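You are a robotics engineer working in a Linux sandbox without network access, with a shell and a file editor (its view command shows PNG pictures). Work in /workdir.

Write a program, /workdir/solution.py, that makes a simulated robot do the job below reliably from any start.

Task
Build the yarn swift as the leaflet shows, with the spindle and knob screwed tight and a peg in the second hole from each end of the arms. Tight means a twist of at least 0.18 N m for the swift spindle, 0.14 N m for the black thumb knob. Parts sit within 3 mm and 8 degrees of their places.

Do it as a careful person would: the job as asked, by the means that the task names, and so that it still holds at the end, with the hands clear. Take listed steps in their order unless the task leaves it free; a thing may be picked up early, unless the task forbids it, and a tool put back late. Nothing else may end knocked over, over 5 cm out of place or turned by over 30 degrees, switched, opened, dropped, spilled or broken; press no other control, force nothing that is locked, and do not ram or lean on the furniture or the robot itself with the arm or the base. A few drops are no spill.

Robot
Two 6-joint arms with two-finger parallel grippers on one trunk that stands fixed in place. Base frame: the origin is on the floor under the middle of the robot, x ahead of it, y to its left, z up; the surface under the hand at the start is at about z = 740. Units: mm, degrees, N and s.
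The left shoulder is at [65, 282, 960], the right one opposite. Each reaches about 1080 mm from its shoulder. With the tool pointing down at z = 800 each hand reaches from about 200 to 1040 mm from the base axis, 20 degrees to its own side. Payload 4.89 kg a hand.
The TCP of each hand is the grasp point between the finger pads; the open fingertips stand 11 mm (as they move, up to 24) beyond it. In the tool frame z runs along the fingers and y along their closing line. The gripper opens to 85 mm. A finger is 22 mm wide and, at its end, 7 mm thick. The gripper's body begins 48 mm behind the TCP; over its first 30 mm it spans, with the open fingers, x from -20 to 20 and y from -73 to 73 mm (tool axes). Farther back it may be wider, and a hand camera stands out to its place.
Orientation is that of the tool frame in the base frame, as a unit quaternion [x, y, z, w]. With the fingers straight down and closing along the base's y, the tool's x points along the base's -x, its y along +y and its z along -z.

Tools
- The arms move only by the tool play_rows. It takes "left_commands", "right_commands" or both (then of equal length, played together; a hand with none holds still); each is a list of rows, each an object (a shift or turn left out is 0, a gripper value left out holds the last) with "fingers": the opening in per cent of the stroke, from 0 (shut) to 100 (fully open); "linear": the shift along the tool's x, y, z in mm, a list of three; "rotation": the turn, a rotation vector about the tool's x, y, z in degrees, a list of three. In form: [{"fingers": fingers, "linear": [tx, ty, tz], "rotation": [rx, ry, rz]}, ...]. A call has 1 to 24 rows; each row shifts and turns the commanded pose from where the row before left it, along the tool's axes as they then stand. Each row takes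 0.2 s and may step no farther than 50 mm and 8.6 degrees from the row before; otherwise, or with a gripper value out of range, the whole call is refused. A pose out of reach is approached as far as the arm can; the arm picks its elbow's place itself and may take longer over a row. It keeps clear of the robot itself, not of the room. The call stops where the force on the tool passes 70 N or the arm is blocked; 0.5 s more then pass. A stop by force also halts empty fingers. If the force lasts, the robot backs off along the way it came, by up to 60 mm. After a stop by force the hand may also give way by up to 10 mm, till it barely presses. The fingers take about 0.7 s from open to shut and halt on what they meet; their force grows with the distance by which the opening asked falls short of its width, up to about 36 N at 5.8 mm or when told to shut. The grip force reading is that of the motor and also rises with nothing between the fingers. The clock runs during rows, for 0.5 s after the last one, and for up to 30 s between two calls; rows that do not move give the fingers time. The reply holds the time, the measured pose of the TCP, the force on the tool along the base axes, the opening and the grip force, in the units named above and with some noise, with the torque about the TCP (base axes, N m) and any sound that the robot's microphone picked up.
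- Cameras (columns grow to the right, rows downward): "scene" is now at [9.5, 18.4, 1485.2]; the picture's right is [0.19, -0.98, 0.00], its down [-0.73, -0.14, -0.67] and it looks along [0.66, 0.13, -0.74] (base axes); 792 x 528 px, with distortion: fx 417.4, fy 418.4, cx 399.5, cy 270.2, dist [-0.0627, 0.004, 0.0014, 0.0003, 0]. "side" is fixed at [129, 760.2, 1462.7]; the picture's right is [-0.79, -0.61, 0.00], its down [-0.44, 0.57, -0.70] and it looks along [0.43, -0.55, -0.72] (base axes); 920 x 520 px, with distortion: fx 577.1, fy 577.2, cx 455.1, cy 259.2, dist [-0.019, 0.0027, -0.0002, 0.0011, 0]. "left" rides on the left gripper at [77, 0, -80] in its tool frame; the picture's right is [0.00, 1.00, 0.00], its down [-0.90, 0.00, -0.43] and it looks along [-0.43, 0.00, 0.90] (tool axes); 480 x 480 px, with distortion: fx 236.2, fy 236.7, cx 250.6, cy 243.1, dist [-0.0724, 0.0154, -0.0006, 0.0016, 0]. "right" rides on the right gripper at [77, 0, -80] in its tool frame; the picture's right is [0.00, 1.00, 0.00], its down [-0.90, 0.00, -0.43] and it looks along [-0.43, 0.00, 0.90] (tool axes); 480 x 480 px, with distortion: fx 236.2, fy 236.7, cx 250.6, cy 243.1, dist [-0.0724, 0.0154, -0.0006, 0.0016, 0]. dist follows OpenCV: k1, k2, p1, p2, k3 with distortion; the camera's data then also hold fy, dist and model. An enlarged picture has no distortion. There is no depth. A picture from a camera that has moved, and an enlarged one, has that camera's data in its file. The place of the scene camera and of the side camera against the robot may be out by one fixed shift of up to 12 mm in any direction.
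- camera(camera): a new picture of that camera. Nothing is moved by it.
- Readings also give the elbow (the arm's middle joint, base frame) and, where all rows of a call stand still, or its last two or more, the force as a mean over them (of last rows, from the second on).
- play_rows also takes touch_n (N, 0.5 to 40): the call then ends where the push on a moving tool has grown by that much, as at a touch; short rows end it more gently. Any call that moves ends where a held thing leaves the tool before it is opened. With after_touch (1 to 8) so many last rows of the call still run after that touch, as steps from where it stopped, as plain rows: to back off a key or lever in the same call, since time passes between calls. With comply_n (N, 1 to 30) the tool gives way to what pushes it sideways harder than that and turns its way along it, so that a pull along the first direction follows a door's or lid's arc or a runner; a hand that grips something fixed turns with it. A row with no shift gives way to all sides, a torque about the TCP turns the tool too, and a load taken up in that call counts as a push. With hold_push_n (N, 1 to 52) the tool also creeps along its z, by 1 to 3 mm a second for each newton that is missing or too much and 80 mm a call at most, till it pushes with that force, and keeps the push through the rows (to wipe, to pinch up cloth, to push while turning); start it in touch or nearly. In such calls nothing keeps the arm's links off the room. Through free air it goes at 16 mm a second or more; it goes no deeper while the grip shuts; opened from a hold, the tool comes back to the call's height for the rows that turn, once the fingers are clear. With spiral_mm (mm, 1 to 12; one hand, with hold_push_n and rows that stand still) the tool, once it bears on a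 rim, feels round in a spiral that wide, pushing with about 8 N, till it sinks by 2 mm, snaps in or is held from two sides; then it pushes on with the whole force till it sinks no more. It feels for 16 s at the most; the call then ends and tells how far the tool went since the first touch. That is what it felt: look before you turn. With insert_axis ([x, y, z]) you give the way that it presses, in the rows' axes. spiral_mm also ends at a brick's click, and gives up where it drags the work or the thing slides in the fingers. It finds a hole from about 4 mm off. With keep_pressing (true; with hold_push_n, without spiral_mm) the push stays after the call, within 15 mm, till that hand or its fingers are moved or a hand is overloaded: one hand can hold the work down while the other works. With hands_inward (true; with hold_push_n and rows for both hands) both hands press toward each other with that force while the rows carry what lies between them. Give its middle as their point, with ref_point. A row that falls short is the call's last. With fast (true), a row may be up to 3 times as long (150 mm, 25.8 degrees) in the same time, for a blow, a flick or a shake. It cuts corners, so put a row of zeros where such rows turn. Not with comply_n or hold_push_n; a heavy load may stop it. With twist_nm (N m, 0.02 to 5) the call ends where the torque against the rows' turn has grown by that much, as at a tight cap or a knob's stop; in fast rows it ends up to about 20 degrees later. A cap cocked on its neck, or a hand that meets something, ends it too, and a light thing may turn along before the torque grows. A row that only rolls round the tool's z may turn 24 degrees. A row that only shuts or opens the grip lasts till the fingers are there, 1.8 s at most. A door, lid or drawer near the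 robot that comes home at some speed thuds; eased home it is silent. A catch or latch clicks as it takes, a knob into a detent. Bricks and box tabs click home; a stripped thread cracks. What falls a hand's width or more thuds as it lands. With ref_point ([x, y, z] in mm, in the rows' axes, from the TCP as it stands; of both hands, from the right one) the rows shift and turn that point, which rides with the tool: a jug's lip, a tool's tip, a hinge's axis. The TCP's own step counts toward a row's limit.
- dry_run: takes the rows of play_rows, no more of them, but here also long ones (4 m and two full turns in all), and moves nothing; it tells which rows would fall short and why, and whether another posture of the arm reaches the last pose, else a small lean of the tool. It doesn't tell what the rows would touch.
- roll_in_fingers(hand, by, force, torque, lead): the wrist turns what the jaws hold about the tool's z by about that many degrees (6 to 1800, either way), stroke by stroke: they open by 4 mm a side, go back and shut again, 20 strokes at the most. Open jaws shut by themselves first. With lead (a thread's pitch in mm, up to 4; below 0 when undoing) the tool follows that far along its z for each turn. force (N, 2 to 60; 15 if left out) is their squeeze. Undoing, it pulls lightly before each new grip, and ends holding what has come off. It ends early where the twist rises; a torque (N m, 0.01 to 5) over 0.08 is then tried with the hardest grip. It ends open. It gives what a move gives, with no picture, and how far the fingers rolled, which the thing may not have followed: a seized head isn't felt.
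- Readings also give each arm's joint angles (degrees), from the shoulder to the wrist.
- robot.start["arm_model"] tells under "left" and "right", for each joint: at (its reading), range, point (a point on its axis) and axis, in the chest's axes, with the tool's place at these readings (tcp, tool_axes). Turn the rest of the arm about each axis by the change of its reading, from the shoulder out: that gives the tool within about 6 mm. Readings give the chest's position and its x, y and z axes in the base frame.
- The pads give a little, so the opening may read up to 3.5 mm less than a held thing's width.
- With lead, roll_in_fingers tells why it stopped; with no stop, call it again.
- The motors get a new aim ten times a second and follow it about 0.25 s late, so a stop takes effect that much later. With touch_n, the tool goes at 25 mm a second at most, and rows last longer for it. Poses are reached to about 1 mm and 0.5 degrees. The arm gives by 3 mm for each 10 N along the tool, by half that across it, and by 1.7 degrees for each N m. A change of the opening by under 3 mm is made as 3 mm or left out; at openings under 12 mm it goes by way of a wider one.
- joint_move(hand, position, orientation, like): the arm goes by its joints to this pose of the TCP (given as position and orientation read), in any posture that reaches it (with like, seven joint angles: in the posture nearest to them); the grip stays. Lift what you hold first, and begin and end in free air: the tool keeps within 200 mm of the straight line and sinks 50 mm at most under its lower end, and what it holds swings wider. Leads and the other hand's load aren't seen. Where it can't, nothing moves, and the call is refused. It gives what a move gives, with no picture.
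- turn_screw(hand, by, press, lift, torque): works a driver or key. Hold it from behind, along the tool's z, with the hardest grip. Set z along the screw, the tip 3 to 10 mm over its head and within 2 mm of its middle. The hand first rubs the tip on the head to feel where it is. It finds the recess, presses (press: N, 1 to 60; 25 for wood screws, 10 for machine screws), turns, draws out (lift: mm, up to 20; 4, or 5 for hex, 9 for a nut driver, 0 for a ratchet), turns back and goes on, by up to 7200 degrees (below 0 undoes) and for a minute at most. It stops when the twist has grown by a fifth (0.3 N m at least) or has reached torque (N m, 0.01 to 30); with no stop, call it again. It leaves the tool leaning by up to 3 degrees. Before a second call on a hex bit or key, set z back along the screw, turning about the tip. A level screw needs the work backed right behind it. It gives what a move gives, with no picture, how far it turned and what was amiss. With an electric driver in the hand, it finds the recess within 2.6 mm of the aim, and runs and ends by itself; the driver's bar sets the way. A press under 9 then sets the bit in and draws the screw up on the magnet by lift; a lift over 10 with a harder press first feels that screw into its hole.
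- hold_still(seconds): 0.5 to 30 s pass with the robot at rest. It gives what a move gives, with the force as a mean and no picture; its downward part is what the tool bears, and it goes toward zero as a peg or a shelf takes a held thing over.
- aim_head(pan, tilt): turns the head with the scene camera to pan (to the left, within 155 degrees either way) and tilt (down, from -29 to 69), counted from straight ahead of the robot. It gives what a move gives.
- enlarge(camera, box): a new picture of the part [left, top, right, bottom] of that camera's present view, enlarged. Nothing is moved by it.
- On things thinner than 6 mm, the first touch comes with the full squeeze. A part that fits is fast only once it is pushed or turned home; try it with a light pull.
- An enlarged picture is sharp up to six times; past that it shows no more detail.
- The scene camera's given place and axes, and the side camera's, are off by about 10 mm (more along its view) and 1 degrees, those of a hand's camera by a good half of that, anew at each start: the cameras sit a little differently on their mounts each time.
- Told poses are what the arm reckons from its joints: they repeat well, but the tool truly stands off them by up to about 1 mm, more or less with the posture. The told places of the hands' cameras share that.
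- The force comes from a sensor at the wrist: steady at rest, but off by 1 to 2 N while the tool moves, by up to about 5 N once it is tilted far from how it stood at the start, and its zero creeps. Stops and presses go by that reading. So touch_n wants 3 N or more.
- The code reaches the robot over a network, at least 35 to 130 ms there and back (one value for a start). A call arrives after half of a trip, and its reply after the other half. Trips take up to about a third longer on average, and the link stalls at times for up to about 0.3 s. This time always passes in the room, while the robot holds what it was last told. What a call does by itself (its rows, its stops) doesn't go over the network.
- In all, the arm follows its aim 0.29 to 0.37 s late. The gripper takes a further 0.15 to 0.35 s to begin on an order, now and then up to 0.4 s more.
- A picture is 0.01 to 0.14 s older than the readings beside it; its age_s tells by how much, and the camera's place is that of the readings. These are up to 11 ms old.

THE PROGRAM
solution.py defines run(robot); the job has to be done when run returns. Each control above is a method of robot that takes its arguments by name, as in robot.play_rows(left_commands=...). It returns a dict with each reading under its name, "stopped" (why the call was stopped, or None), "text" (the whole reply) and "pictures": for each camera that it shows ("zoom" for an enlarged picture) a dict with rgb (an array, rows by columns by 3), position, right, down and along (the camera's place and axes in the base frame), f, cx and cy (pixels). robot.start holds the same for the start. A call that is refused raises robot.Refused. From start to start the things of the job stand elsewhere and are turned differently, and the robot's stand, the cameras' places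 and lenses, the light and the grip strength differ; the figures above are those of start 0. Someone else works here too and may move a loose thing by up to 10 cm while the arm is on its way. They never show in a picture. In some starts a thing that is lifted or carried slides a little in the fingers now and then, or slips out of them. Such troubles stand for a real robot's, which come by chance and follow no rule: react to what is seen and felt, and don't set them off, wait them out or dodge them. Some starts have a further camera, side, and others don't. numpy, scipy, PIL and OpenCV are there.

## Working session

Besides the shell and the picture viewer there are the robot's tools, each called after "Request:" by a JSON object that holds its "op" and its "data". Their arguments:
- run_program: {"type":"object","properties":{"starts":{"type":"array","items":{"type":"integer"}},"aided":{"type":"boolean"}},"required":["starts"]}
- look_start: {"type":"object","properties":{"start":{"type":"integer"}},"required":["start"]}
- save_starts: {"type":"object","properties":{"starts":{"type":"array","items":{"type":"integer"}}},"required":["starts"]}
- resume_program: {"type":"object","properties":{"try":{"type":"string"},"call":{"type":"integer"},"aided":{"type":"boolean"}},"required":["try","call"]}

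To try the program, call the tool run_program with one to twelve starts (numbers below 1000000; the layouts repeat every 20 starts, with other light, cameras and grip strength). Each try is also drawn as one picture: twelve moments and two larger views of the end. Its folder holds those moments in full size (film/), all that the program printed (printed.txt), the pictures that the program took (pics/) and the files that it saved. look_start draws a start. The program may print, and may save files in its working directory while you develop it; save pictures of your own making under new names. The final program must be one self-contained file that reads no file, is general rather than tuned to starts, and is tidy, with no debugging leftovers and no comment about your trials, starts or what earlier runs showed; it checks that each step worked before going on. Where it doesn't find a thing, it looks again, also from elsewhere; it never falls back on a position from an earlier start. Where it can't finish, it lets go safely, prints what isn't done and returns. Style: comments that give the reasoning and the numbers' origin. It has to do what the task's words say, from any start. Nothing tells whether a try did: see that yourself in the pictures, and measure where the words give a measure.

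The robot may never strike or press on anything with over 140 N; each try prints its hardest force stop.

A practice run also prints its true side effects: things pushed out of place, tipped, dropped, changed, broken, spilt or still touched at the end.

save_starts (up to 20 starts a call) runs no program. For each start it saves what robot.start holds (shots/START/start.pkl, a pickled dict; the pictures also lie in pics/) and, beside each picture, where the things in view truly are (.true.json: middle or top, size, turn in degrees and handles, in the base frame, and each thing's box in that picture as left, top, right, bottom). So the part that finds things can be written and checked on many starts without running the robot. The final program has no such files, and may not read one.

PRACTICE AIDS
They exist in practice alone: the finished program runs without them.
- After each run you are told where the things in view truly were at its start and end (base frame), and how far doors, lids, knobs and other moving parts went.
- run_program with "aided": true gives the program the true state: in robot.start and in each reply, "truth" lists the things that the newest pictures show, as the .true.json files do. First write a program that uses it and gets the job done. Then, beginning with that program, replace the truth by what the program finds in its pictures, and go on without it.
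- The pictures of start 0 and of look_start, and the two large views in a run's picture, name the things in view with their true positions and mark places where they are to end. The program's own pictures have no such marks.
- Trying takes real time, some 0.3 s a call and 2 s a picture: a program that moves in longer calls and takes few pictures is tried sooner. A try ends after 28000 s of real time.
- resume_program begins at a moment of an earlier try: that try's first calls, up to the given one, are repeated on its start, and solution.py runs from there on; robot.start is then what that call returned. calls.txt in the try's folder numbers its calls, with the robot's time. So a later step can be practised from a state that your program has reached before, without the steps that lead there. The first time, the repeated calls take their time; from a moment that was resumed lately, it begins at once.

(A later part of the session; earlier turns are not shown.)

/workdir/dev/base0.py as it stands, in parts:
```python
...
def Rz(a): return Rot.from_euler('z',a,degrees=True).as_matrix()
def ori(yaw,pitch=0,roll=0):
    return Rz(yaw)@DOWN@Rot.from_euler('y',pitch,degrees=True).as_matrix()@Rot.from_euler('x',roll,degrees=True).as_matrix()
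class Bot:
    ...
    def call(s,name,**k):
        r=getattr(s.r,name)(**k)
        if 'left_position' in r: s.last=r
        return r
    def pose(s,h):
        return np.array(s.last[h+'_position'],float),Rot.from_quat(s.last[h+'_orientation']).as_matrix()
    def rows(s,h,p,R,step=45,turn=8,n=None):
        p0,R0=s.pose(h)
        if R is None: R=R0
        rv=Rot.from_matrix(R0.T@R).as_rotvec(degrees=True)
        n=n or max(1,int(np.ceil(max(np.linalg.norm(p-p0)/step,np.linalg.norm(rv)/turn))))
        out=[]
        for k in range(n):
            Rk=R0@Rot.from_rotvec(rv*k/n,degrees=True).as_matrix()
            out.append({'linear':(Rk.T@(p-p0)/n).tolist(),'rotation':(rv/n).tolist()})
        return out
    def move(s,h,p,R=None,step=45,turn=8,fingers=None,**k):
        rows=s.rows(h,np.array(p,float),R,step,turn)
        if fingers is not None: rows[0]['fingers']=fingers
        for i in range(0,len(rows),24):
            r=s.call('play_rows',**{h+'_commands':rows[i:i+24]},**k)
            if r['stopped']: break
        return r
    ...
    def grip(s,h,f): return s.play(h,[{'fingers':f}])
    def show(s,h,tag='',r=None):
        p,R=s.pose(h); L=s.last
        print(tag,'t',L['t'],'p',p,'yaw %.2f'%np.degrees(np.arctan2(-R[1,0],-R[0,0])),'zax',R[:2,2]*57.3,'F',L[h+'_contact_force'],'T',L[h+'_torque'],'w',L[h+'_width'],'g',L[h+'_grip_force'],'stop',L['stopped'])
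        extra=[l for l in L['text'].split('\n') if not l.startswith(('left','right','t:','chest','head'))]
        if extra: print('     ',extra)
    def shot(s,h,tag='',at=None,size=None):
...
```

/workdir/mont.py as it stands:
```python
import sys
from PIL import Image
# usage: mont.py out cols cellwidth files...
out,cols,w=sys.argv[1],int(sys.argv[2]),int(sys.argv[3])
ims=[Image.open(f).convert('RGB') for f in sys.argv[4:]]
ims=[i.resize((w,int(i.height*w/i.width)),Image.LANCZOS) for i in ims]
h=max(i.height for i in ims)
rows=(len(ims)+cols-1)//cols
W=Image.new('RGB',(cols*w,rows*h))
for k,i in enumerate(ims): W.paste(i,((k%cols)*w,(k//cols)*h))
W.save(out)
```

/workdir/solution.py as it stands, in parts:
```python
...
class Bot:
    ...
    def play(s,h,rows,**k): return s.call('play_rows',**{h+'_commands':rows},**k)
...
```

View /tmp/a.png

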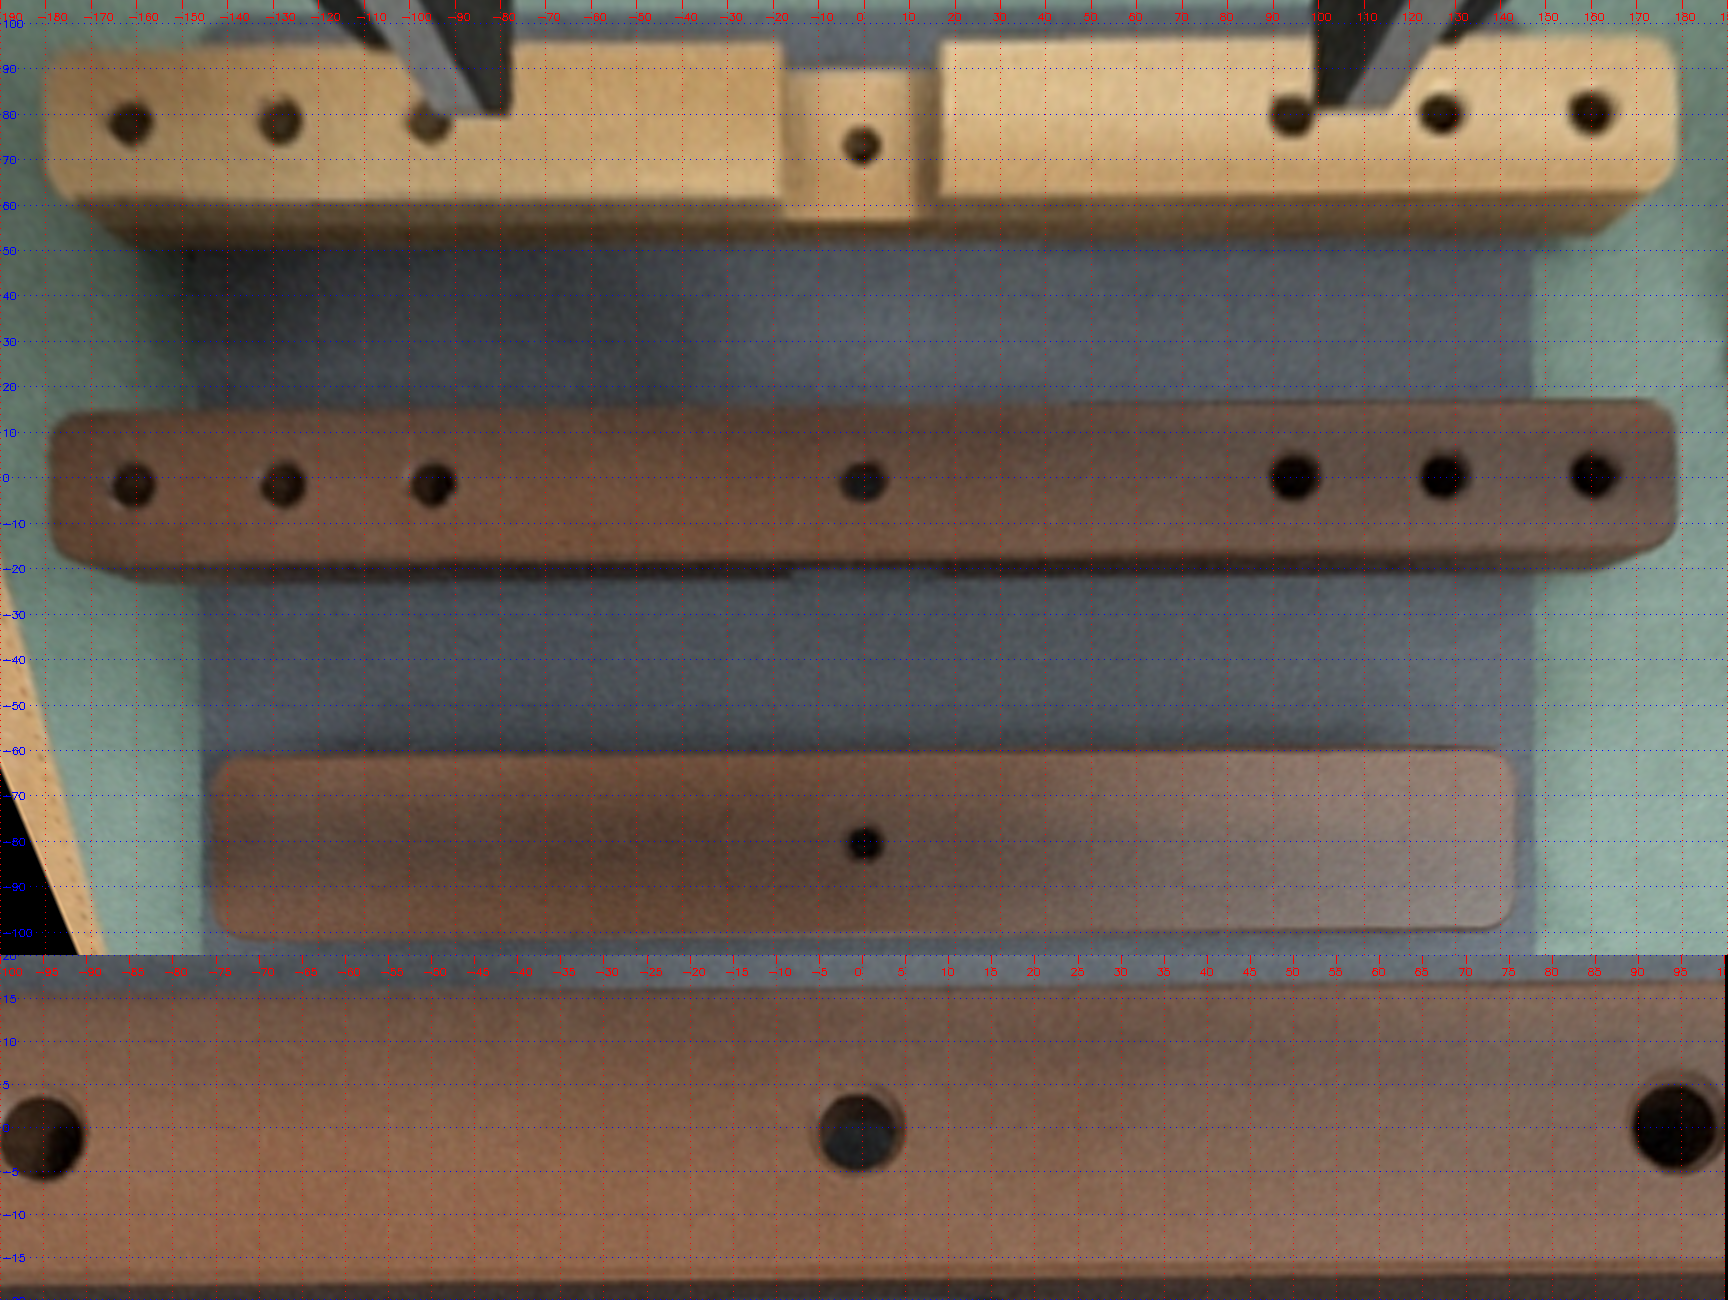

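View /tmp/b.png

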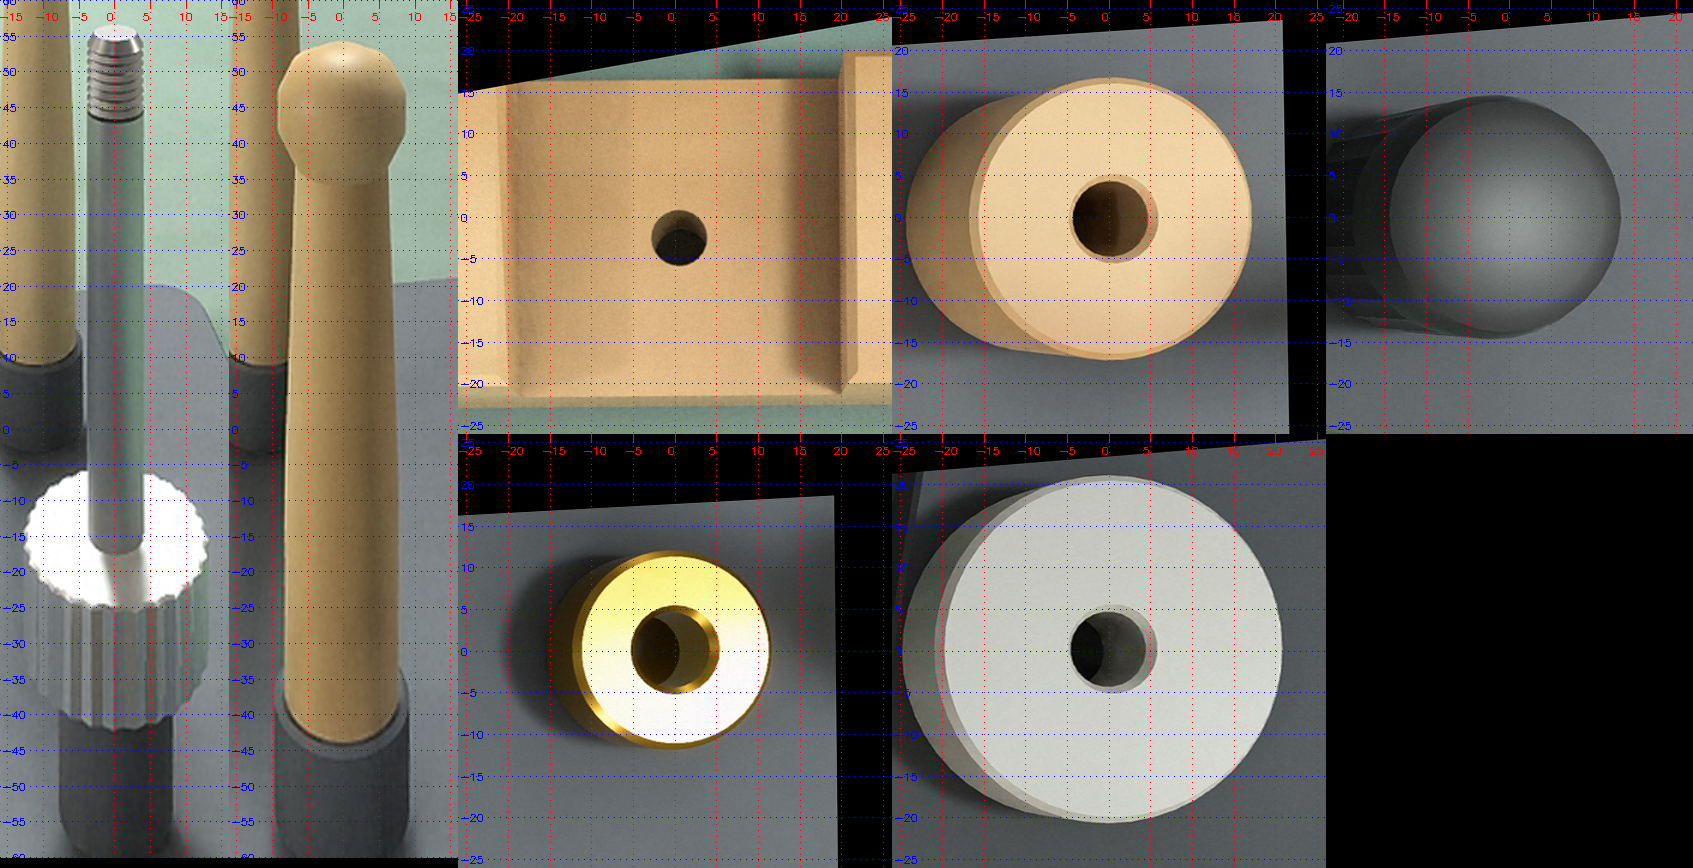

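```bash
cd /workdir
cd dev; python3 - <<'E'
s=open('base0.py').read()
old=s[s.index("    def rows("):s.index("    def move(")]
new='''    def rows(s,h,p,R,step=45,turn=8,n=None):
        p0,R0=s.pose(h)
        if R is None: R=R0
        y0,y1=[np.degrees(np.arctan2(-M[1,0],-M[0,0])) for M in (R0,R)]
        T0=Rz(-y0)@R0; rv=Rot.from_matrix(T0.T@Rz(-y1)@R).as_rotvec(degrees=True)
        n=n or max(1,int(np.ceil(max(np.linalg.norm(p-p0)/step,(np.linalg.norm(rv)+abs(y1-y0))/turn))))
        Rs=[Rz(y0+(y1-y0)*k/n)@T0@Rot.from_rotvec(rv*k/n,degrees=True).as_matrix() for k in range(n+1)]
        return [{'linear':(Rs[k].T@(p-p0)/n).tolist(),'rotation':Rot.from_matrix(Rs[k].T@Rs[k+1]).as_rotvec(degrees=True).tolist()} for k in range(n)]
'''
s=s.replace(old,new)
s=s.replace("""'stop',L['stopped'])""","""'STOP' if L['stopped'] else '')""").replace("print('     ',extra)","print('     ',[e[:200].split('; the commanded')[0] for e in extra])")
s+='''
    def tell(s,*names):
        T=s.call('camera',camera='scene')['truth']
        for t in T:
            if any(n in t['name'] for n in names): print('   TRUE',t['name'],t['centre'],t['yaw'],t['tilt'],t['foot_top_z'])
        return T
def tip(w): return 24.1-57.15+np.sqrt(57.15**2-(w/2-6)**2)
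def pct(w): return w/85*100
def ax(a): return np.array([np.cos(np.radians(a)),np.sin(np.radians(a)),0])
Z=np.array([0,0,1.])
'''
open('base1.py','w').write(s)
E
cat > e3.py <<'E'
SITE=np.array([540,-20,0.])
def pickbar(b,c,yaw,top,w,off,depth):
    h='left'; p=np.r_[c,top-depth+tip(w)]+ax(yaw)*off
    b.move(h,p+Z*60,ori(yaw),fingers=pct(w+12)); b.move(h,p+Z*15,ori(yaw)); b.move(h,p,ori(yaw),step=5); b.show(h,'at')
    b.grip(h,0); b.show(h,'grip')
    b.move(h,p+Z*40,ori(yaw),step=15); b.show(h,'lift')
    b.shot(h,'held')
def down(b,h,p,R,step=1,touch=6):
    r=b.move(h,p,R,step=step,touch_n=touch); b.show(h,'down'); return r
def run(robot):
    b=Bot(robot); h='left'
    b.move('right',[450,-400,1050],ori(0))
    pickbar(b,[576.6,71.2],0,764,40,0,18)
    p=SITE+Z*(764-18+tip(40))
    b.move(h,p+Z*30,ori(45)); b.tell('notched'); down(b,h,p-Z*3,ori(45),2)
    b.grip(h,pct(52)); b.move(h,p+Z*100,ori(45)); b.tell('notched')
    pickbar(b,[508.3,220.7],-14.7,770,40,36,18)
    p=SITE+Z*(764-18+tip(40))+ax(-45)*36
    b.move(h,p+Z*45,ori(-45)); b.show(h,'over'); b.tell('foot'); b.shot(h)
    b.move(h,p+Z*28,ori(-45))
    down(b,h,p-Z*3,ori(-45),2); b.shot(h); b.tell('foot'); print('want',p)
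    b.grip(h,pct(52)); b.move(h,p+Z*100,ori(-45)); b.tell('foot'); b.shot(h)
    b.move(h,[450,400,1050],ori(0))
    h='right'
    g=np.array([572.3,-264,855-38.])
    b.move(h,g+Z*100,ori(0),fingers=35); b.move(h,g,ori(0),step=15); b.show(h,'at')
    b.grip(h,0); b.show(h,'grip'); b.move(h,g+Z*30,ori(0),step=5); b.show(h,'lift'); b.shot(h); b.shot(h,'',g,110)
    b.move(h,g+Z*130,ori(0))
    p=SITE+Z*(764+70)
    b.move(h,p+Z*100,ori(0)); b.move(h,p+Z*6,ori(0)); b.show(h,'over'); b.shot(h,'',p-Z*60,70); b.tell('spindle')
    down(b,h,p-Z*23,ori(0),1); b.shot(h,'',p-Z*60,70); b.tell('spindle')
E
cat base1.py e3.py > ../solution.py
```

```text
(no output)
```

Request:
{"op": "run_program", "data": {"starts": [4], "aided": true}}

```text
start 4: the program ran to its end; ended at 54 s after 45 calls; force stops 0; side effects: swift spindle is still touched; picture: runs/005_start4/film.png
truly, at the start (base frame, mm): notched swift foot middle [577.0, 71.0, 752.0], turned -180.0 degrees; swift cross foot middle [508.0, 221.0, 758.0], turned -15.0 degrees; wooden spacer middle [471.0, -400.0, 757.0], turned 170.0 degrees; nylon bearing ring middle [390.0, -301.0, 750.0], turned 23.0 degrees; brass washer middle [517.0, -267.0, 750.0], turned 63.0 degrees; pale swift arm middle [549.0, 375.0, 755.0], turned -15.0 degrees; dark swift arm middle [529.0, 298.0, 755.0], turned -15.0 degrees; yarn peg middle [651.0, -277.0, 800.0], turned -99.0 degrees; yarn peg middle [639.0, -351.0, 800.0], turned -99.0 degrees; yarn peg middle [626.0, -425.0, 800.0], turned -99.0 degrees; yarn peg middle [547.0, -412.0, 800.0], turned -99.0 degrees; swift spindle middle [572.0, -264.0, 801.0], turned -99.0 degrees; black thumb knob middle [389.0, -401.0, 756.0], turned -137.0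 degrees; parts board middle [525.0, -332.0, 754.0], turned -99.0 degrees; leaflet middle [865.0, 72.0, 873.0], turned -83.0 degrees; parts board middle [529.0, 298.0, 743.0], turned -105.0 degrees
truly, at the end (base frame, mm): notched swift foot middle [577.0, 52.0, 752.0], turned 176.0 degrees; swift cross foot middle [540.0, -21.0, 767.0], turned -45.0 degrees; wooden spacer middle [471.0, -400.0, 757.0], turned 170.0 degrees; nylon bearing ring middle [390.0, -301.0, 750.0], turned 23.0 degrees; brass washer middle [517.0, -267.0, 750.0], turned 63.0 degrees; pale swift arm middle [549.0, 375.0, 755.0], turned -15.0 degrees; dark swift arm middle [529.0, 298.0, 755.0], turned -15.0 degrees; yarn peg middle [651.0, -277.0, 800.0], turned -99.0 degrees; yarn peg middle [639.0, -351.0, 800.0], turned -99.0 degrees; yarn peg middle [626.0, -425.0, 800.0], turned -99.0 degrees; yarn peg middle [547.0, -412.0, 800.0], turned -99.0 degrees; swift spindle middle [542.0, -20.0, 834.0], turned -103.0 degrees; black thumb knob middle [389.0, -401.0, 756.0], turned -137.0 degrees; leaflet middle [865.0, 72.0, 873.0], turned -83.0 degrees; parts board middle [525.0, -332.0, 754.0], turned -99.0 degrees; parts board middle [529.0, 298.0, 743.0], turned -105.0 degrees
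71.8 768.9] yaw -0.00 zax [0.34 0.  ] F [0.0, 0.0, 1.0] T [0.01, 0.0, 0.02] w 39.9 g 36.0 
lift t 8.7 p [577.2  70.8 808.5] yaw -0.00 zax [-0.23 -0.11] F [-0.3, 0.0, 0.1] T [-0.01, -0.03, 0.0] w 29.2 g 1.2 STOP
      ['stopped in row 3 (left hand): the held thing left the tool']
   TRUE notched swift foot [577.0, 52.0, 752.0] 176.0 0 [740.0, 764.0]
down t 14.8 p [540.4 -20.2 766.7] yaw 45.03 zax [ 0.19 -0.17] F [0.0, -0.3, 0.6] T [0.03, -0.01, 0.01] w 0.0 g 29.8 
   TRUE notched swift foot [577.0, 52.0, 752.0] 176.0 0 [740.0, 764.0]
at t 22.8 p [542.4 210.8 774.1] yaw -14.48 zax [-0.13 -0.1 ] F [0.0, -0.4, 0.8] T [0.06, 0.0, 0.0] w 52.1 g 0.0 
grip t 24.9 p [542.4 211.  774.1] yaw -14.48 zax [0. 0.] F [1.1, -0.7, 0.1] T [0.05, -0.1, -0.01] w 39.9 g 36.6 
lift t 26.2 p [543.1 211.5 813.7] yaw -14.95 zax [ 0.11 -0.01] F [0.1, -0.8, -1.5] T [0.09, -0.04, -0.02] w 39.9 g 36.5 
over t 29.1 p [566.9 -44.3 814. ] yaw -45.03 zax [-0.04 -0.11] F [-0.4, -0.7, -0.9] T [0.05, -0.08, 0.0] w 39.9 g 36.7 
   TRUE notched swift foot [577.0, 52.0, 752.0] 176.0 0 [740.0, 764.0]
   TRUE swift cross foot [542.0, -19.0, 798.0] -45.0 0 [786.0, 810.0]
down t 33.1 p [565.7 -45.9 779.8] yaw -44.92 zax [-0.34  0.39] F [-1.4, -0.1, 4.8] T [0.11, 0.0, 0.06] w 39.9 g 36.5 STOP
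      ['stopped in row 12 (left hand): the force on the tool changed by as much as was asked']
   TRUE notched swift foot [577.0, 52.0, 752.0] 176.0 0 [740.0, 764.0]
   TRUE swift cross foot [541.0, -21.0, 768.0] -45.0 7 [740.0, 797.0]
want [565.46 -45.46 768.36]
   TRUE notched swift foot [577.0, 52.0, 752.0] 176.0 0 [740.0, 764.0]
   TRUE swift cross foot [540.0, -21.0, 767.0] -45.0 9 [739.0, 796.0]
at t 43.6 p [ 572.1 -263.8  817.4] yaw 0.00 zax [-0.11  0.34] F [-0.6, -0.2, -0.2] T [0.03, -0.07, 0.0] w 29.6 g 0.1 
grip t 45.2 p [ 572.  -263.9  817.5] yaw 0.00 zax [-0.11  0.34] F [-1.0, -0.9, -0.2] T [0.06, -0.12, 0.01] w 8.0 g 36.4 
lift t 47.0 p [ 572.1 -264.   846.7] yaw -0.00 zax [ 0.   -0.11] F [-0.5, 0.3, -0.9] T [-0.03, -0.05, -0.01] w 8.0 g 37.3 
over t 51.8 p [542.  -19.3 849.1] yaw -0.00 zax [0.46 0.  ] F [-1.8, -2.5, 19.3] T [-0.14, 0.0, 0.01] w 7.6 g 36.8 
   TRUE swift spindle [542.0, -19.0, 834.0] -103.0 1 [780.0, 889.0]
down t 53.4 p [542.3 -19.3 849.1] yaw -0.00 zax [0.23 0.  ] F [0.6, -0.5, 1.7] T [0.03, -0.1, 0.0] w 7.6 g 36.7 STOP
      ['stopped in row 5 (right hand): the force on the tool changed by as much as was asked']
   TRUE swift spindle [542.0, -20.0, 834.0] -103.0 2 [780.0, 889.0]
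```

```bash
cd /workdir; R=$(ls -d runs/* | tail -1); cut -c1-170 $R/printed.txt; tail -1 $R/calls.txt; python3 mont.py /tmp/a.png 5 360 $(ls $R/pics/*.png | grep -v '000_\|scene')
```

```text
at t 5.3 p [576.3  72.  768.8] yaw -0.00 zax [0. 0.] F [0.2, -0.1, 0.4] T [0.02, 0.02, 0.03] w 52.5 g 0.1 
grip t 7.3 p [576.2  71.8 768.9] yaw -0.00 zax [0.34 0.  ] F [0.0, 0.0, 1.0] T [0.01, 0.0, 0.02] w 39.9 g 36.0 
lift t 8.7 p [577.2  70.8 808.5] yaw -0.00 zax [-0.23 -0.11] F [-0.3, 0.0, 0.1] T [-0.01, -0.03, 0.0] w 29.2 g 1.2 STOP
      ['stopped in row 3 (left hand): the held thing left the tool']
   TRUE notched swift foot [577.0, 52.0, 752.0] 176.0 0 [740.0, 764.0]
down t 14.8 p [540.4 -20.2 766.7] yaw 45.03 zax [ 0.19 -0.17] F [0.0, -0.3, 0.6] T [0.03, -0.01, 0.01] w 0.0 g 29.8 
   TRUE notched swift foot [577.0, 52.0, 752.0] 176.0 0 [740.0, 764.0]
at t 22.8 p [542.4 210.8 774.1] yaw -14.48 zax [-0.13 -0.1 ] F [0.0, -0.4, 0.8] T [0.06, 0.0, 0.0] w 52.1 g 0.0 
grip t 24.9 p [542.4 211.  774.1] yaw -14.48 zax [0. 0.] F [1.1, -0.7, 0.1] T [0.05, -0.1, -0.01] w 39.9 g 36.6 
lift t 26.2 p [543.1 211.5 813.7] yaw -14.95 zax [ 0.11 -0.01] F [0.1, -0.8, -1.5] T [0.09, -0.04, -0.02] w 39.9 g 36.5 
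over t 29.1 p [566.9 -44.3 814. ] yaw -45.03 zax [-0.04 -0.11] F [-0.4, -0.7, -0.9] T [0.05, -0.08, 0.0] w 39.9 g 36.7 
   TRUE notched swift foot [577.0, 52.0, 752.0] 176.0 0 [740.0, 764.0]
   TRUE swift cross foot [542.0, -19.0, 798.0] -45.0 0 [786.0, 810.0]
down t 33.1 p [565.7 -45.9 779.8] yaw -44.92 zax [-0.34  0.39] F [-1.4, -0.1, 4.8] T [0.11, 0.0, 0.06] w 39.9 g 36.5 STOP
      ['stopped in row 12 (left hand): the force on the tool changed by as much as was asked']
   TRUE notched swift foot [577.0, 52.0, 752.0] 176.0 0 [740.0, 764.0]
   TRUE swift cross foot [541.0, -21.0, 768.0] -45.0 7 [740.0, 797.0]
want [565.46 -45.46 768.36]
   TRUE notched swift foot [577.0, 52.0, 752.0] 176.0 0 [740.0, 764.0]
   TRUE swift cross foot [540.0, -21.0, 767.0] -45.0 9 [739.0, 796.0]
at t 43.6 p [ 572.1 -263.8  817.4] yaw 0.00 zax [-0.11  0.34] F [-0.6, -0.2, -0.2] T [0.03, -0.07, 0.0] w 29.6 g 0.1 
grip t 45.2 p [ 572.  -263.9  817.5] yaw 0.00 zax [-0.11  0.34] F [-1.0, -0.9, -0.2] T [0.06, -0.12, 0.01] w 8.0 g 36.4 
lift t 47.0 p [ 572.1 -264.   846.7] yaw -0.00 zax [ 0.   -0.11] F [-0.5, 0.3, -0.9] T [-0.03, -0.05, -0.01] w 8.0 g 37.3 
over t 51.8 p [542.  -19.3 849.1] yaw -0.00 zax [0.46 0.  ] F [-1.8, -2.5, 19.3] T [-0.14, 0.0, 0.01] w 7.6 g 36.8 
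   TRUE swift spindle [542.0, -19.0, 834.0] -103.0 1 [780.0, 889.0]
down t 53.4 p [542.3 -19.3 849.1] yaw -0.00 zax [0.23 0.  ] F [0.6, -0.5, 1.7] T [0.03, -0.1, 0.0] w 7.6 g 36.7 STOP
      ['stopped in row 5 (right hand): the force on the tool changed by as much as was asked']
   TRUE swift spindle [542.0, -20.0, 834.0] -103.0 2 [780.0, 889.0]
45 53.5 s camera
```

View /tmp/a.png

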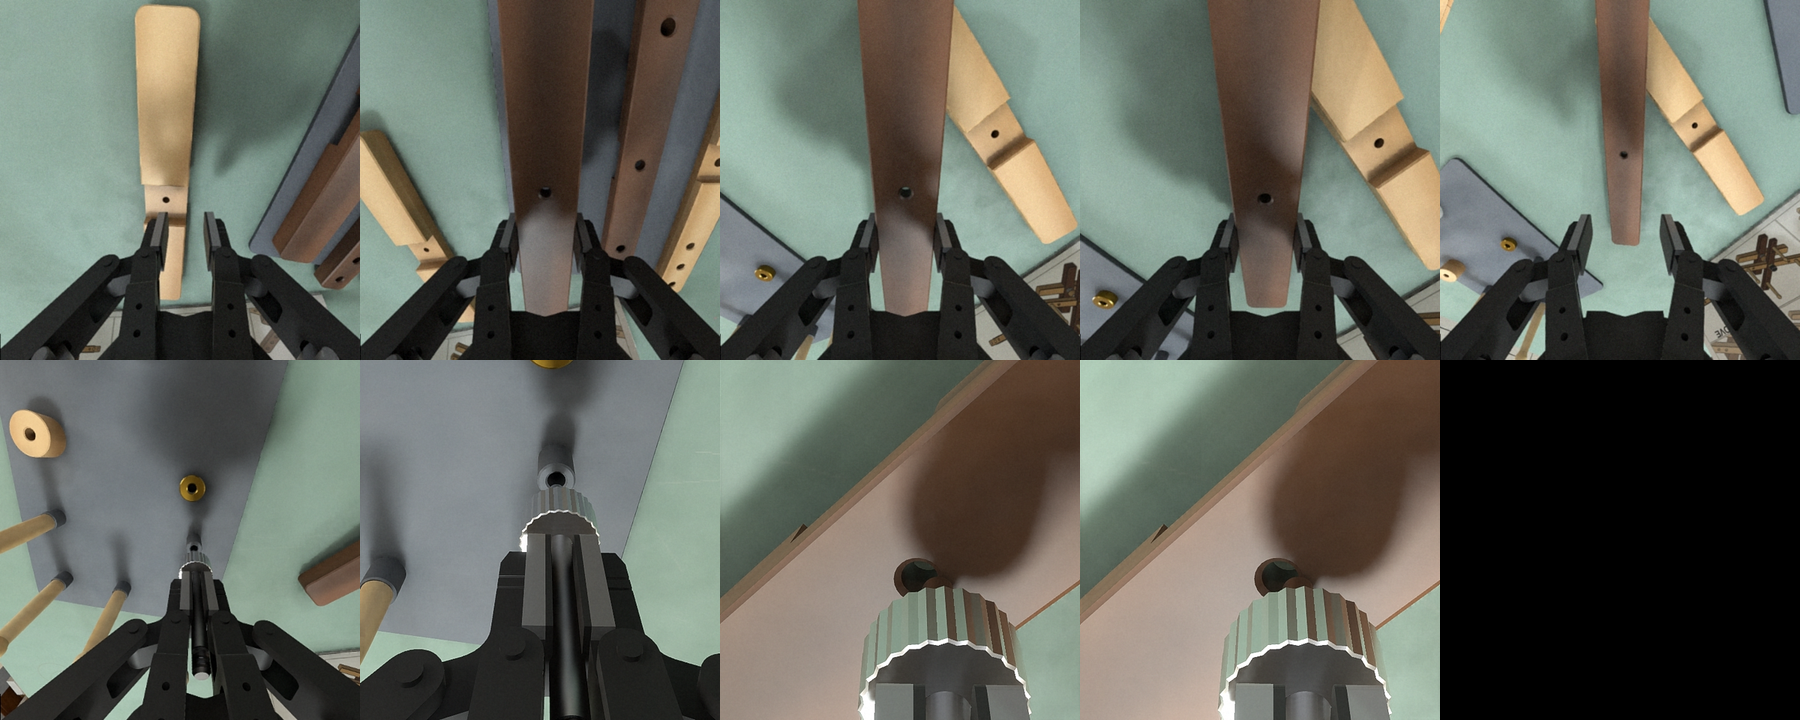

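```bash
cd /workdir/dev; cat >> base1.py <<'E'
SITE=np.array([540,-20,0.])
def true(b,name,cam='scene'):
    T=b.call('camera',camera=cam)['truth']
    t=[t for t in T if name in t['name']]
    if not t: return true(b,name,{'scene':'side','side':'left','left':'right'}[cam])
    print('   TRUE',t[0]['name'],t[0]['centre'],t[0]['yaw'],t[0]['tilt'],t[0]['foot_top_z'])
    return np.array(t[0]['centre']),t[0]['yaw']
def pickbar(b,name,hh,w,off,depth):
    h='left'
    for k in range(4):
        c,yaw=true(b,name); yaw=(yaw+90)%180-90
        p=c+Z*(hh/2-depth+tip(w))+ax(yaw)*off
        b.move(h,np.r_[b.pose(h)[0][:2],max(860,b.pose(h)[0][2])])
        b.move(h,p+Z*90,ori(yaw),fingers=pct(w+12)); b.move(h,p+Z*25,ori(yaw)); b.move(h,p,ori(yaw),step=5); b.show(h,'at')
        b.grip(h,0); b.show(h,'grip')
        r=b.move(h,p+Z*40,ori(yaw),step=15); b.show(h,'lift')
        if not r['stopped']: return
def down(b,h,p,R,step=1,touch=6):
    r=b.move(h,p,R,step=step,touch_n=touch); b.show(h,'down'); return r
E
cat > e3.py <<'E'
def run(robot):
    b=Bot(robot); h='left'
    b.move('right',[450,-400,1050],ori(0))
    pickbar(b,'notched',24,40,36,20)
    p=SITE+Z*(764-20+tip(40))+ax(45)*36
    b.move(h,p+Z*30,ori(45)); b.tell('notched'); down(b,h,p-Z*3,ori(45),2)
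    b.grip(h,pct(52)); b.move(h,p+Z*100,ori(45)); site,_=true(b,'notched'); site[2]=0
    pickbar(b,'cross foot',24,40,36,20)
    p=site+Z*(764-20+tip(40))+ax(-45)*36
    b.move(h,p+Z*45,ori(-45)); b.move(h,p+Z*28,ori(-45)); b.show(h,'over'); c,y=true(b,'cross'); b.shot(h)
    p[:2]+=site[:2]-c[:2]
    b.move(h,p+Z*26,ori(-45));b.show(h,'over'); c,y=true(b,'cross')
    down(b,h,p-Z*3,ori(-45),2); b.shot(h); b.tell('foot'); print('want',p)
    b.grip(h,pct(52)); b.move(h,p+Z*100,ori(-45)); b.tell('foot'); b.shot(h,'',site+Z*764,80)
    b.move(h,[450,400,1050],ori(0))
    h='right'; site,_=true(b,'notched'); site[2]=0
    g=np.array([572.3,-264,855-38.])
    b.move(h,g+Z*100,ori(0),fingers=35); b.move(h,g,ori(0),step=15); b.show(h,'at')
    b.grip(h,0); b.show(h,'grip'); b.move(h,g+Z*30,ori(0),step=5); b.show(h,'lift')
    b.move(h,g+Z*130,ori(0))
    p=site+Z*(764+70)
    b.move(h,p+Z*100,ori(0)); b.move(h,p+Z*10,ori(0)); b.show(h,'over'); c,y=true(b,'spindle')
    p[:2]+=site[:2]-c[:2]; b.move(h,p+Z*5,ori(0))
    down(b,h,p-Z*23,ori(0),1); b.shot(h,'',p-Z*60,70); b.tell('spindle')
E
cat base1.py e3.py > ../solution.py; cat > ../last.sh <<'E'
cd /workdir; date; R=$(ls -d runs/* | tail -1); echo $R; tail -1 $R/calls.txt
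python3 mont.py /tmp/a.png ${1:-5} ${2:-320} $(ls $R/pics/*.png | grep -v '000_\|scene\|side')
E
```

```text
(no output)
```

Request:
{"op": "run_program", "data": {"starts": [4], "aided": true}}

```text
start 4: the program ran to its end; ended at 62 s after 48 calls; force stops 0; side effects: swift spindle is still touched; picture: runs/006_start4/film.png
truly, at the start (base frame, mm): notched swift foot middle [577.0, 71.0, 752.0], turned -180.0 degrees; swift cross foot middle [508.0, 221.0, 758.0], turned -15.0 degrees; wooden spacer middle [471.0, -400.0, 757.0], turned 170.0 degrees; nylon bearing ring middle [390.0, -301.0, 750.0], turned 23.0 degrees; brass washer middle [517.0, -267.0, 750.0], turned 63.0 degrees; pale swift arm middle [549.0, 375.0, 755.0], turned -15.0 degrees; dark swift arm middle [529.0, 298.0, 755.0], turned -15.0 degrees; yarn peg middle [651.0, -277.0, 800.0], turned -99.0 degrees; yarn peg middle [639.0, -351.0, 800.0], turned -99.0 degrees; yarn peg middle [626.0, -425.0, 800.0], turned -99.0 degrees; yarn peg middle [547.0, -412.0, 800.0], turned -99.0 degrees; swift spindle middle [572.0, -264.0, 801.0], turned -99.0 degrees; black thumb knob middle [389.0, -401.0, 756.0], turned -137.0 degrees; parts board middle [525.0, -332.0, 754.0], turned -99.0 degrees; leaflet middle [865.0, 72.0, 873.0], turned -83.0 degrees; parts board middle [529.0, 298.0, 743.0], turned -105.0 degrees
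truly, at the end (base frame, mm): notched swift foot middle [541.0, -19.0, 752.0], turned -135.0 degrees; swift cross foot middle [541.0, -18.0, 752.0], turned -45.0 degrees; wooden spacer middle [471.0, -400.0, 757.0], turned 170.0 degrees; nylon bearing ring middle [390.0, -301.0, 750.0], turned 23.0 degrees; brass washer middle [517.0, -267.0, 750.0], turned 63.0 degrees; pale swift arm middle [549.0, 375.0, 755.0], turned -15.0 degrees; dark swift arm middle [529.0, 298.0, 755.0], turned -15.0 degrees; yarn peg middle [651.0, -277.0, 800.0], turned -99.0 degrees; yarn peg middle [639.0, -351.0, 800.0], turned -99.0 degrees; yarn peg middle [626.0, -425.0, 800.0], turned -99.0 degrees; yarn peg middle [547.0, -412.0, 800.0], turned -99.0 degrees; swift spindle middle [541.0, -19.0, 802.0], turned -100.0 degrees; black thumb knob middle [389.0, -401.0, 756.0], turned -137.0 degrees; parts board middle [525.0, -332.0, 754.0], turned -99.0 degrees; parts board middle [529.0, 298.0, 743.0], turned -105.0 degrees; leaflet middle [865.0, 72.0, 873.0], turned -83.0 degrees
 yaw 44.77 zax [0.11 0.04] F [-0.4, 0.3, 0.7] T [0.01, -0.05, -0.03] w 39.9 g 36.1 STOP
      ['stopped in row 17 (left hand): the force on the tool changed by as much as was asked']
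   TRUE notched swift foot [540.0, -20.0, 752.0] -135.0 0 [740.0, 764.0]
   TRUE swift cross foot [508.0, 221.0, 758.0] -15.0 0 [746.0, 770.0]
at t 24.8 p [542.7 211.9 772.5] yaw -15.17 zax [0.13 0.1 ] F [-0.1, -0.9, 1.3] T [0.14, -0.01, 0.03] w 52.5 g 0.2 
grip t 26.8 p [542.7 211.8 772.5] yaw -15.06 zax [ 0.23 -0.03] F [0.8, -0.8, 1.4] T [0.04, -0.12, 0.05] w 39.9 g 36.7 
lift t 28.1 p [542.9 211.8 812.4] yaw -15.06 zax [-0.26 -0.2 ] F [-0.8, 0.4, -1.3] T [-0.07, -0.15, -0.01] w 39.9 g 36.6 
over t 32.6 p [564.9 -45.3 794. ] yaw -45.03 zax [0.34 0.23] F [-0.6, -0.3, -0.8] T [-0.01, -0.13, 0.03] w 39.9 g 36.6 
   TRUE swift cross foot [540.0, -20.0, 780.0] -45.0 0 [767.0, 792.0]
over t 33.7 p [565.2 -46.5 792.5] yaw -45.13 zax [-0.07 -0.47] F [-0.8, 0.7, -0.9] T [-0.15, -0.14, 0.03] w 39.9 g 36.3 
   TRUE swift cross foot [540.0, -21.0, 778.0] -45.0 0 [766.0, 790.0]
down t 36.8 p [566.  -45.8 776.4] yaw -45.18 zax [-0.42  0.18] F [0.0, -0.2, -1.6] T [-0.02, -0.03, 0.0] w 39.9 g 36.5 STOP
      ['stopped in row 12 (left hand): the force on the tool changed by as much as was asked']
   TRUE notched swift foot [541.0, -20.0, 752.0] -135.0 0 [740.0, 764.0]
   TRUE swift cross foot [541.0, -20.0, 762.0] -45.0 1 [748.0, 776.0]
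want [565.46 -45.46 766.36]
   TRUE notched swift foot [541.0, -20.0, 752.0] -135.0 0 [740.0, 764.0]
   TRUE swift cross foot [541.0, -20.0, 752.0] -45.0 0 [740.0, 764.0]
   TRUE notched swift foot [541.0, -20.0, 752.0] -135.0 0 [740.0, 764.0]
at t 46.9 p [ 572.6 -263.9  817.3] yaw 0.00 zax [-0.11  0.11] F [-0.6, -0.2, -0.3] T [0.03, -0.07, 0.01] w 30.0 g 0.1 
grip t 48.4 p [ 572.6 -263.9  817.3] yaw -0.00 zax [-0.11 -0.46] F [-0.6, -0.9, 0.1] T [0.11, -0.03, 0.01] w 8.0 g 37.0 
lift t 50.3 p [ 572.3 -264.   847.1] yaw 0.00 zax [-0.11  0.11] F [-0.8, 0.1, -0.6] T [0.0, -0.1, -0.01] w 8.0 g 36.4 
over t 55.0 p [541.1 -21.  844.6] yaw -0.00 zax [-0.11  0.  ] F [-0.8, 0.0, -0.7] T [0.02, -0.11, 0.01] w 8.0 g 36.6 
   TRUE swift spindle [540.0, -21.0, 828.0] -100.0 0 [774.0, 882.0]
down t 61.5 p [541.8 -18.6 818.3] yaw -0.00 zax [-0.11  0.  ] F [-0.3, 0.0, 0.8] T [-0.03, -0.02, 0.02] w 8.0 g 36.5 STOP
      ['stopped in row 24 (right hand): the force on the tool changed by as much as was asked']
   TRUE swift spindle [541.0, -19.0, 802.0] -100.0 0 [748.0, 856.0]
```

```bash
bash /workdir/last.sh; cd /workdir; head -24 $(ls -d runs/* | tail -1)/printed.txt | cut -c1-150
```

```text
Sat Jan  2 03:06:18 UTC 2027
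runs/006_start4
48 61.6 s camera
   TRUE notched swift foot [577.0, 71.0, 752.0] -180.0 0 [740.0, 764.0]
at t 6.7 p [613.   70.9 766.6] yaw -0.00 zax [0. 0.] F [-0.1, 0.4, 0.8] T [-0.05, -0.02, 0.03] w 52.5 g 0.1 
grip t 8.6 p [612.9  70.9 766.6] yaw 0.11 zax [0.11 0.  ] F [-0.1, 0.2, 1.0] T [0.0, -0.24, 0.05] w 39.9 g 36.5 
lift t 9.9 p [612.9  71.1 806.7] yaw -0.00 zax [0.11 0.  ] F [-0.2, -0.6, -1.1] T [0.1, -0.09, 0.0] w 39.9 g 36.8 
   TRUE notched swift foot [540.0, -20.0, 782.0] -135.0 0 [770.0, 794.0]
down t 16.1 p [566.    5.6 766.5] yaw 44.77 zax [0.11 0.04] F [-0.4, 0.3, 0.7] T [0.01, -0.05, -0.03] w 39.9 g 36.1 STOP
      ['stopped in row 17 (left hand): the force on the tool changed by as much as was asked']
   TRUE notched swift foot [540.0, -20.0, 752.0] -135.0 0 [740.0, 764.0]
   TRUE swift cross foot [508.0, 221.0, 758.0] -15.0 0 [746.0, 770.0]
at t 24.8 p [542.7 211.9 772.5] yaw -15.17 zax [0.13 0.1 ] F [-0.1, -0.9, 1.3] T [0.14, -0.01, 0.03] w 52.5 g 0.2 
grip t 26.8 p [542.7 211.8 772.5] yaw -15.06 zax [ 0.23 -0.03] F [0.8, -0.8, 1.4] T [0.04, -0.12, 0.05] w 39.9 g 36.7 
lift t 28.1 p [542.9 211.8 812.4] yaw -15.06 zax [-0.26 -0.2 ] F [-0.8, 0.4, -1.3] T [-0.07, -0.15, -0.01] w 39.9 g 36.6 
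over t 32.6 p [564.9 -45.3 794. ] yaw -45.03 zax [0.34 0.23] F [-0.6, -0.3, -0.8] T [-0.01, -0.13, 0.03] w 39.9 g 36.6 
   TRUE swift cross foot [540.0, -20.0, 780.0] -45.0 0 [767.0, 792.0]
over t 33.7 p [565.2 -46.5 792.5] yaw -45.13 zax [-0.07 -0.47] F [-0.8, 0.7, -0.9] T [-0.15, -0.14, 0.03] w 39.9 g 36.3 
   TRUE swift cross foot [540.0, -21.0, 778.0] -45.0 0 [766.0, 790.0]
down t 36.8 p [566.  -45.8 776.4] yaw -45.18 zax [-0.42  0.18] F [0.0, -0.2, -1.6] T [-0.02, -0.03, 0.0] w 39.9 g 36.5 STOP
      ['stopped in row 12 (left hand): the force on the tool changed by as much as was asked']
   TRUE notched swift foot [541.0, -20.0, 752.0] -135.0 0 [740.0, 764.0]
   TRUE swift cross foot [541.0, -20.0, 762.0] -45.0 1 [748.0, 776.0]
want [565.46 -45.46 766.36]
   TRUE notched swift foot [541.0, -20.0, 752.0] -135.0 0 [740.0, 764.0]
   TRUE swift cross foot [541.0, -20.0, 752.0] -45.0 0 [740.0, 764.0]
   TRUE notched swift foot [541.0, -20.0, 752.0] -135.0 0 [740.0, 764.0]
```

```bash
cd /workdir/dev; cat > e4.py <<'E'
def run(robot):
    b=Bot(robot); h='right'
    b.last=robot.hold_still(seconds=0.5); b.show(h,'start')
    for k in range(4):
        r=b.call('roll_in_fingers',hand=h,by=720,force=20,torque=0.3,lead=1.0); b.show(h,'roll')
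        print([l for l in r['text'].split('\n') if not l.startswith(('left','right','t:','chest','head'))])
        b.tell('spindle','foot')
    p,R=b.pose(h)
    b.grip(h,0); b.show(h,'grip')
    for k in range(12):
        b.play(h,[{'rotation':[0,0,3]},{},{}]); b.show(h,'turn')
    b.tell('spindle','foot')
E
cat base1.py e4.py > ../solution.py
```

```text
(no output)
```

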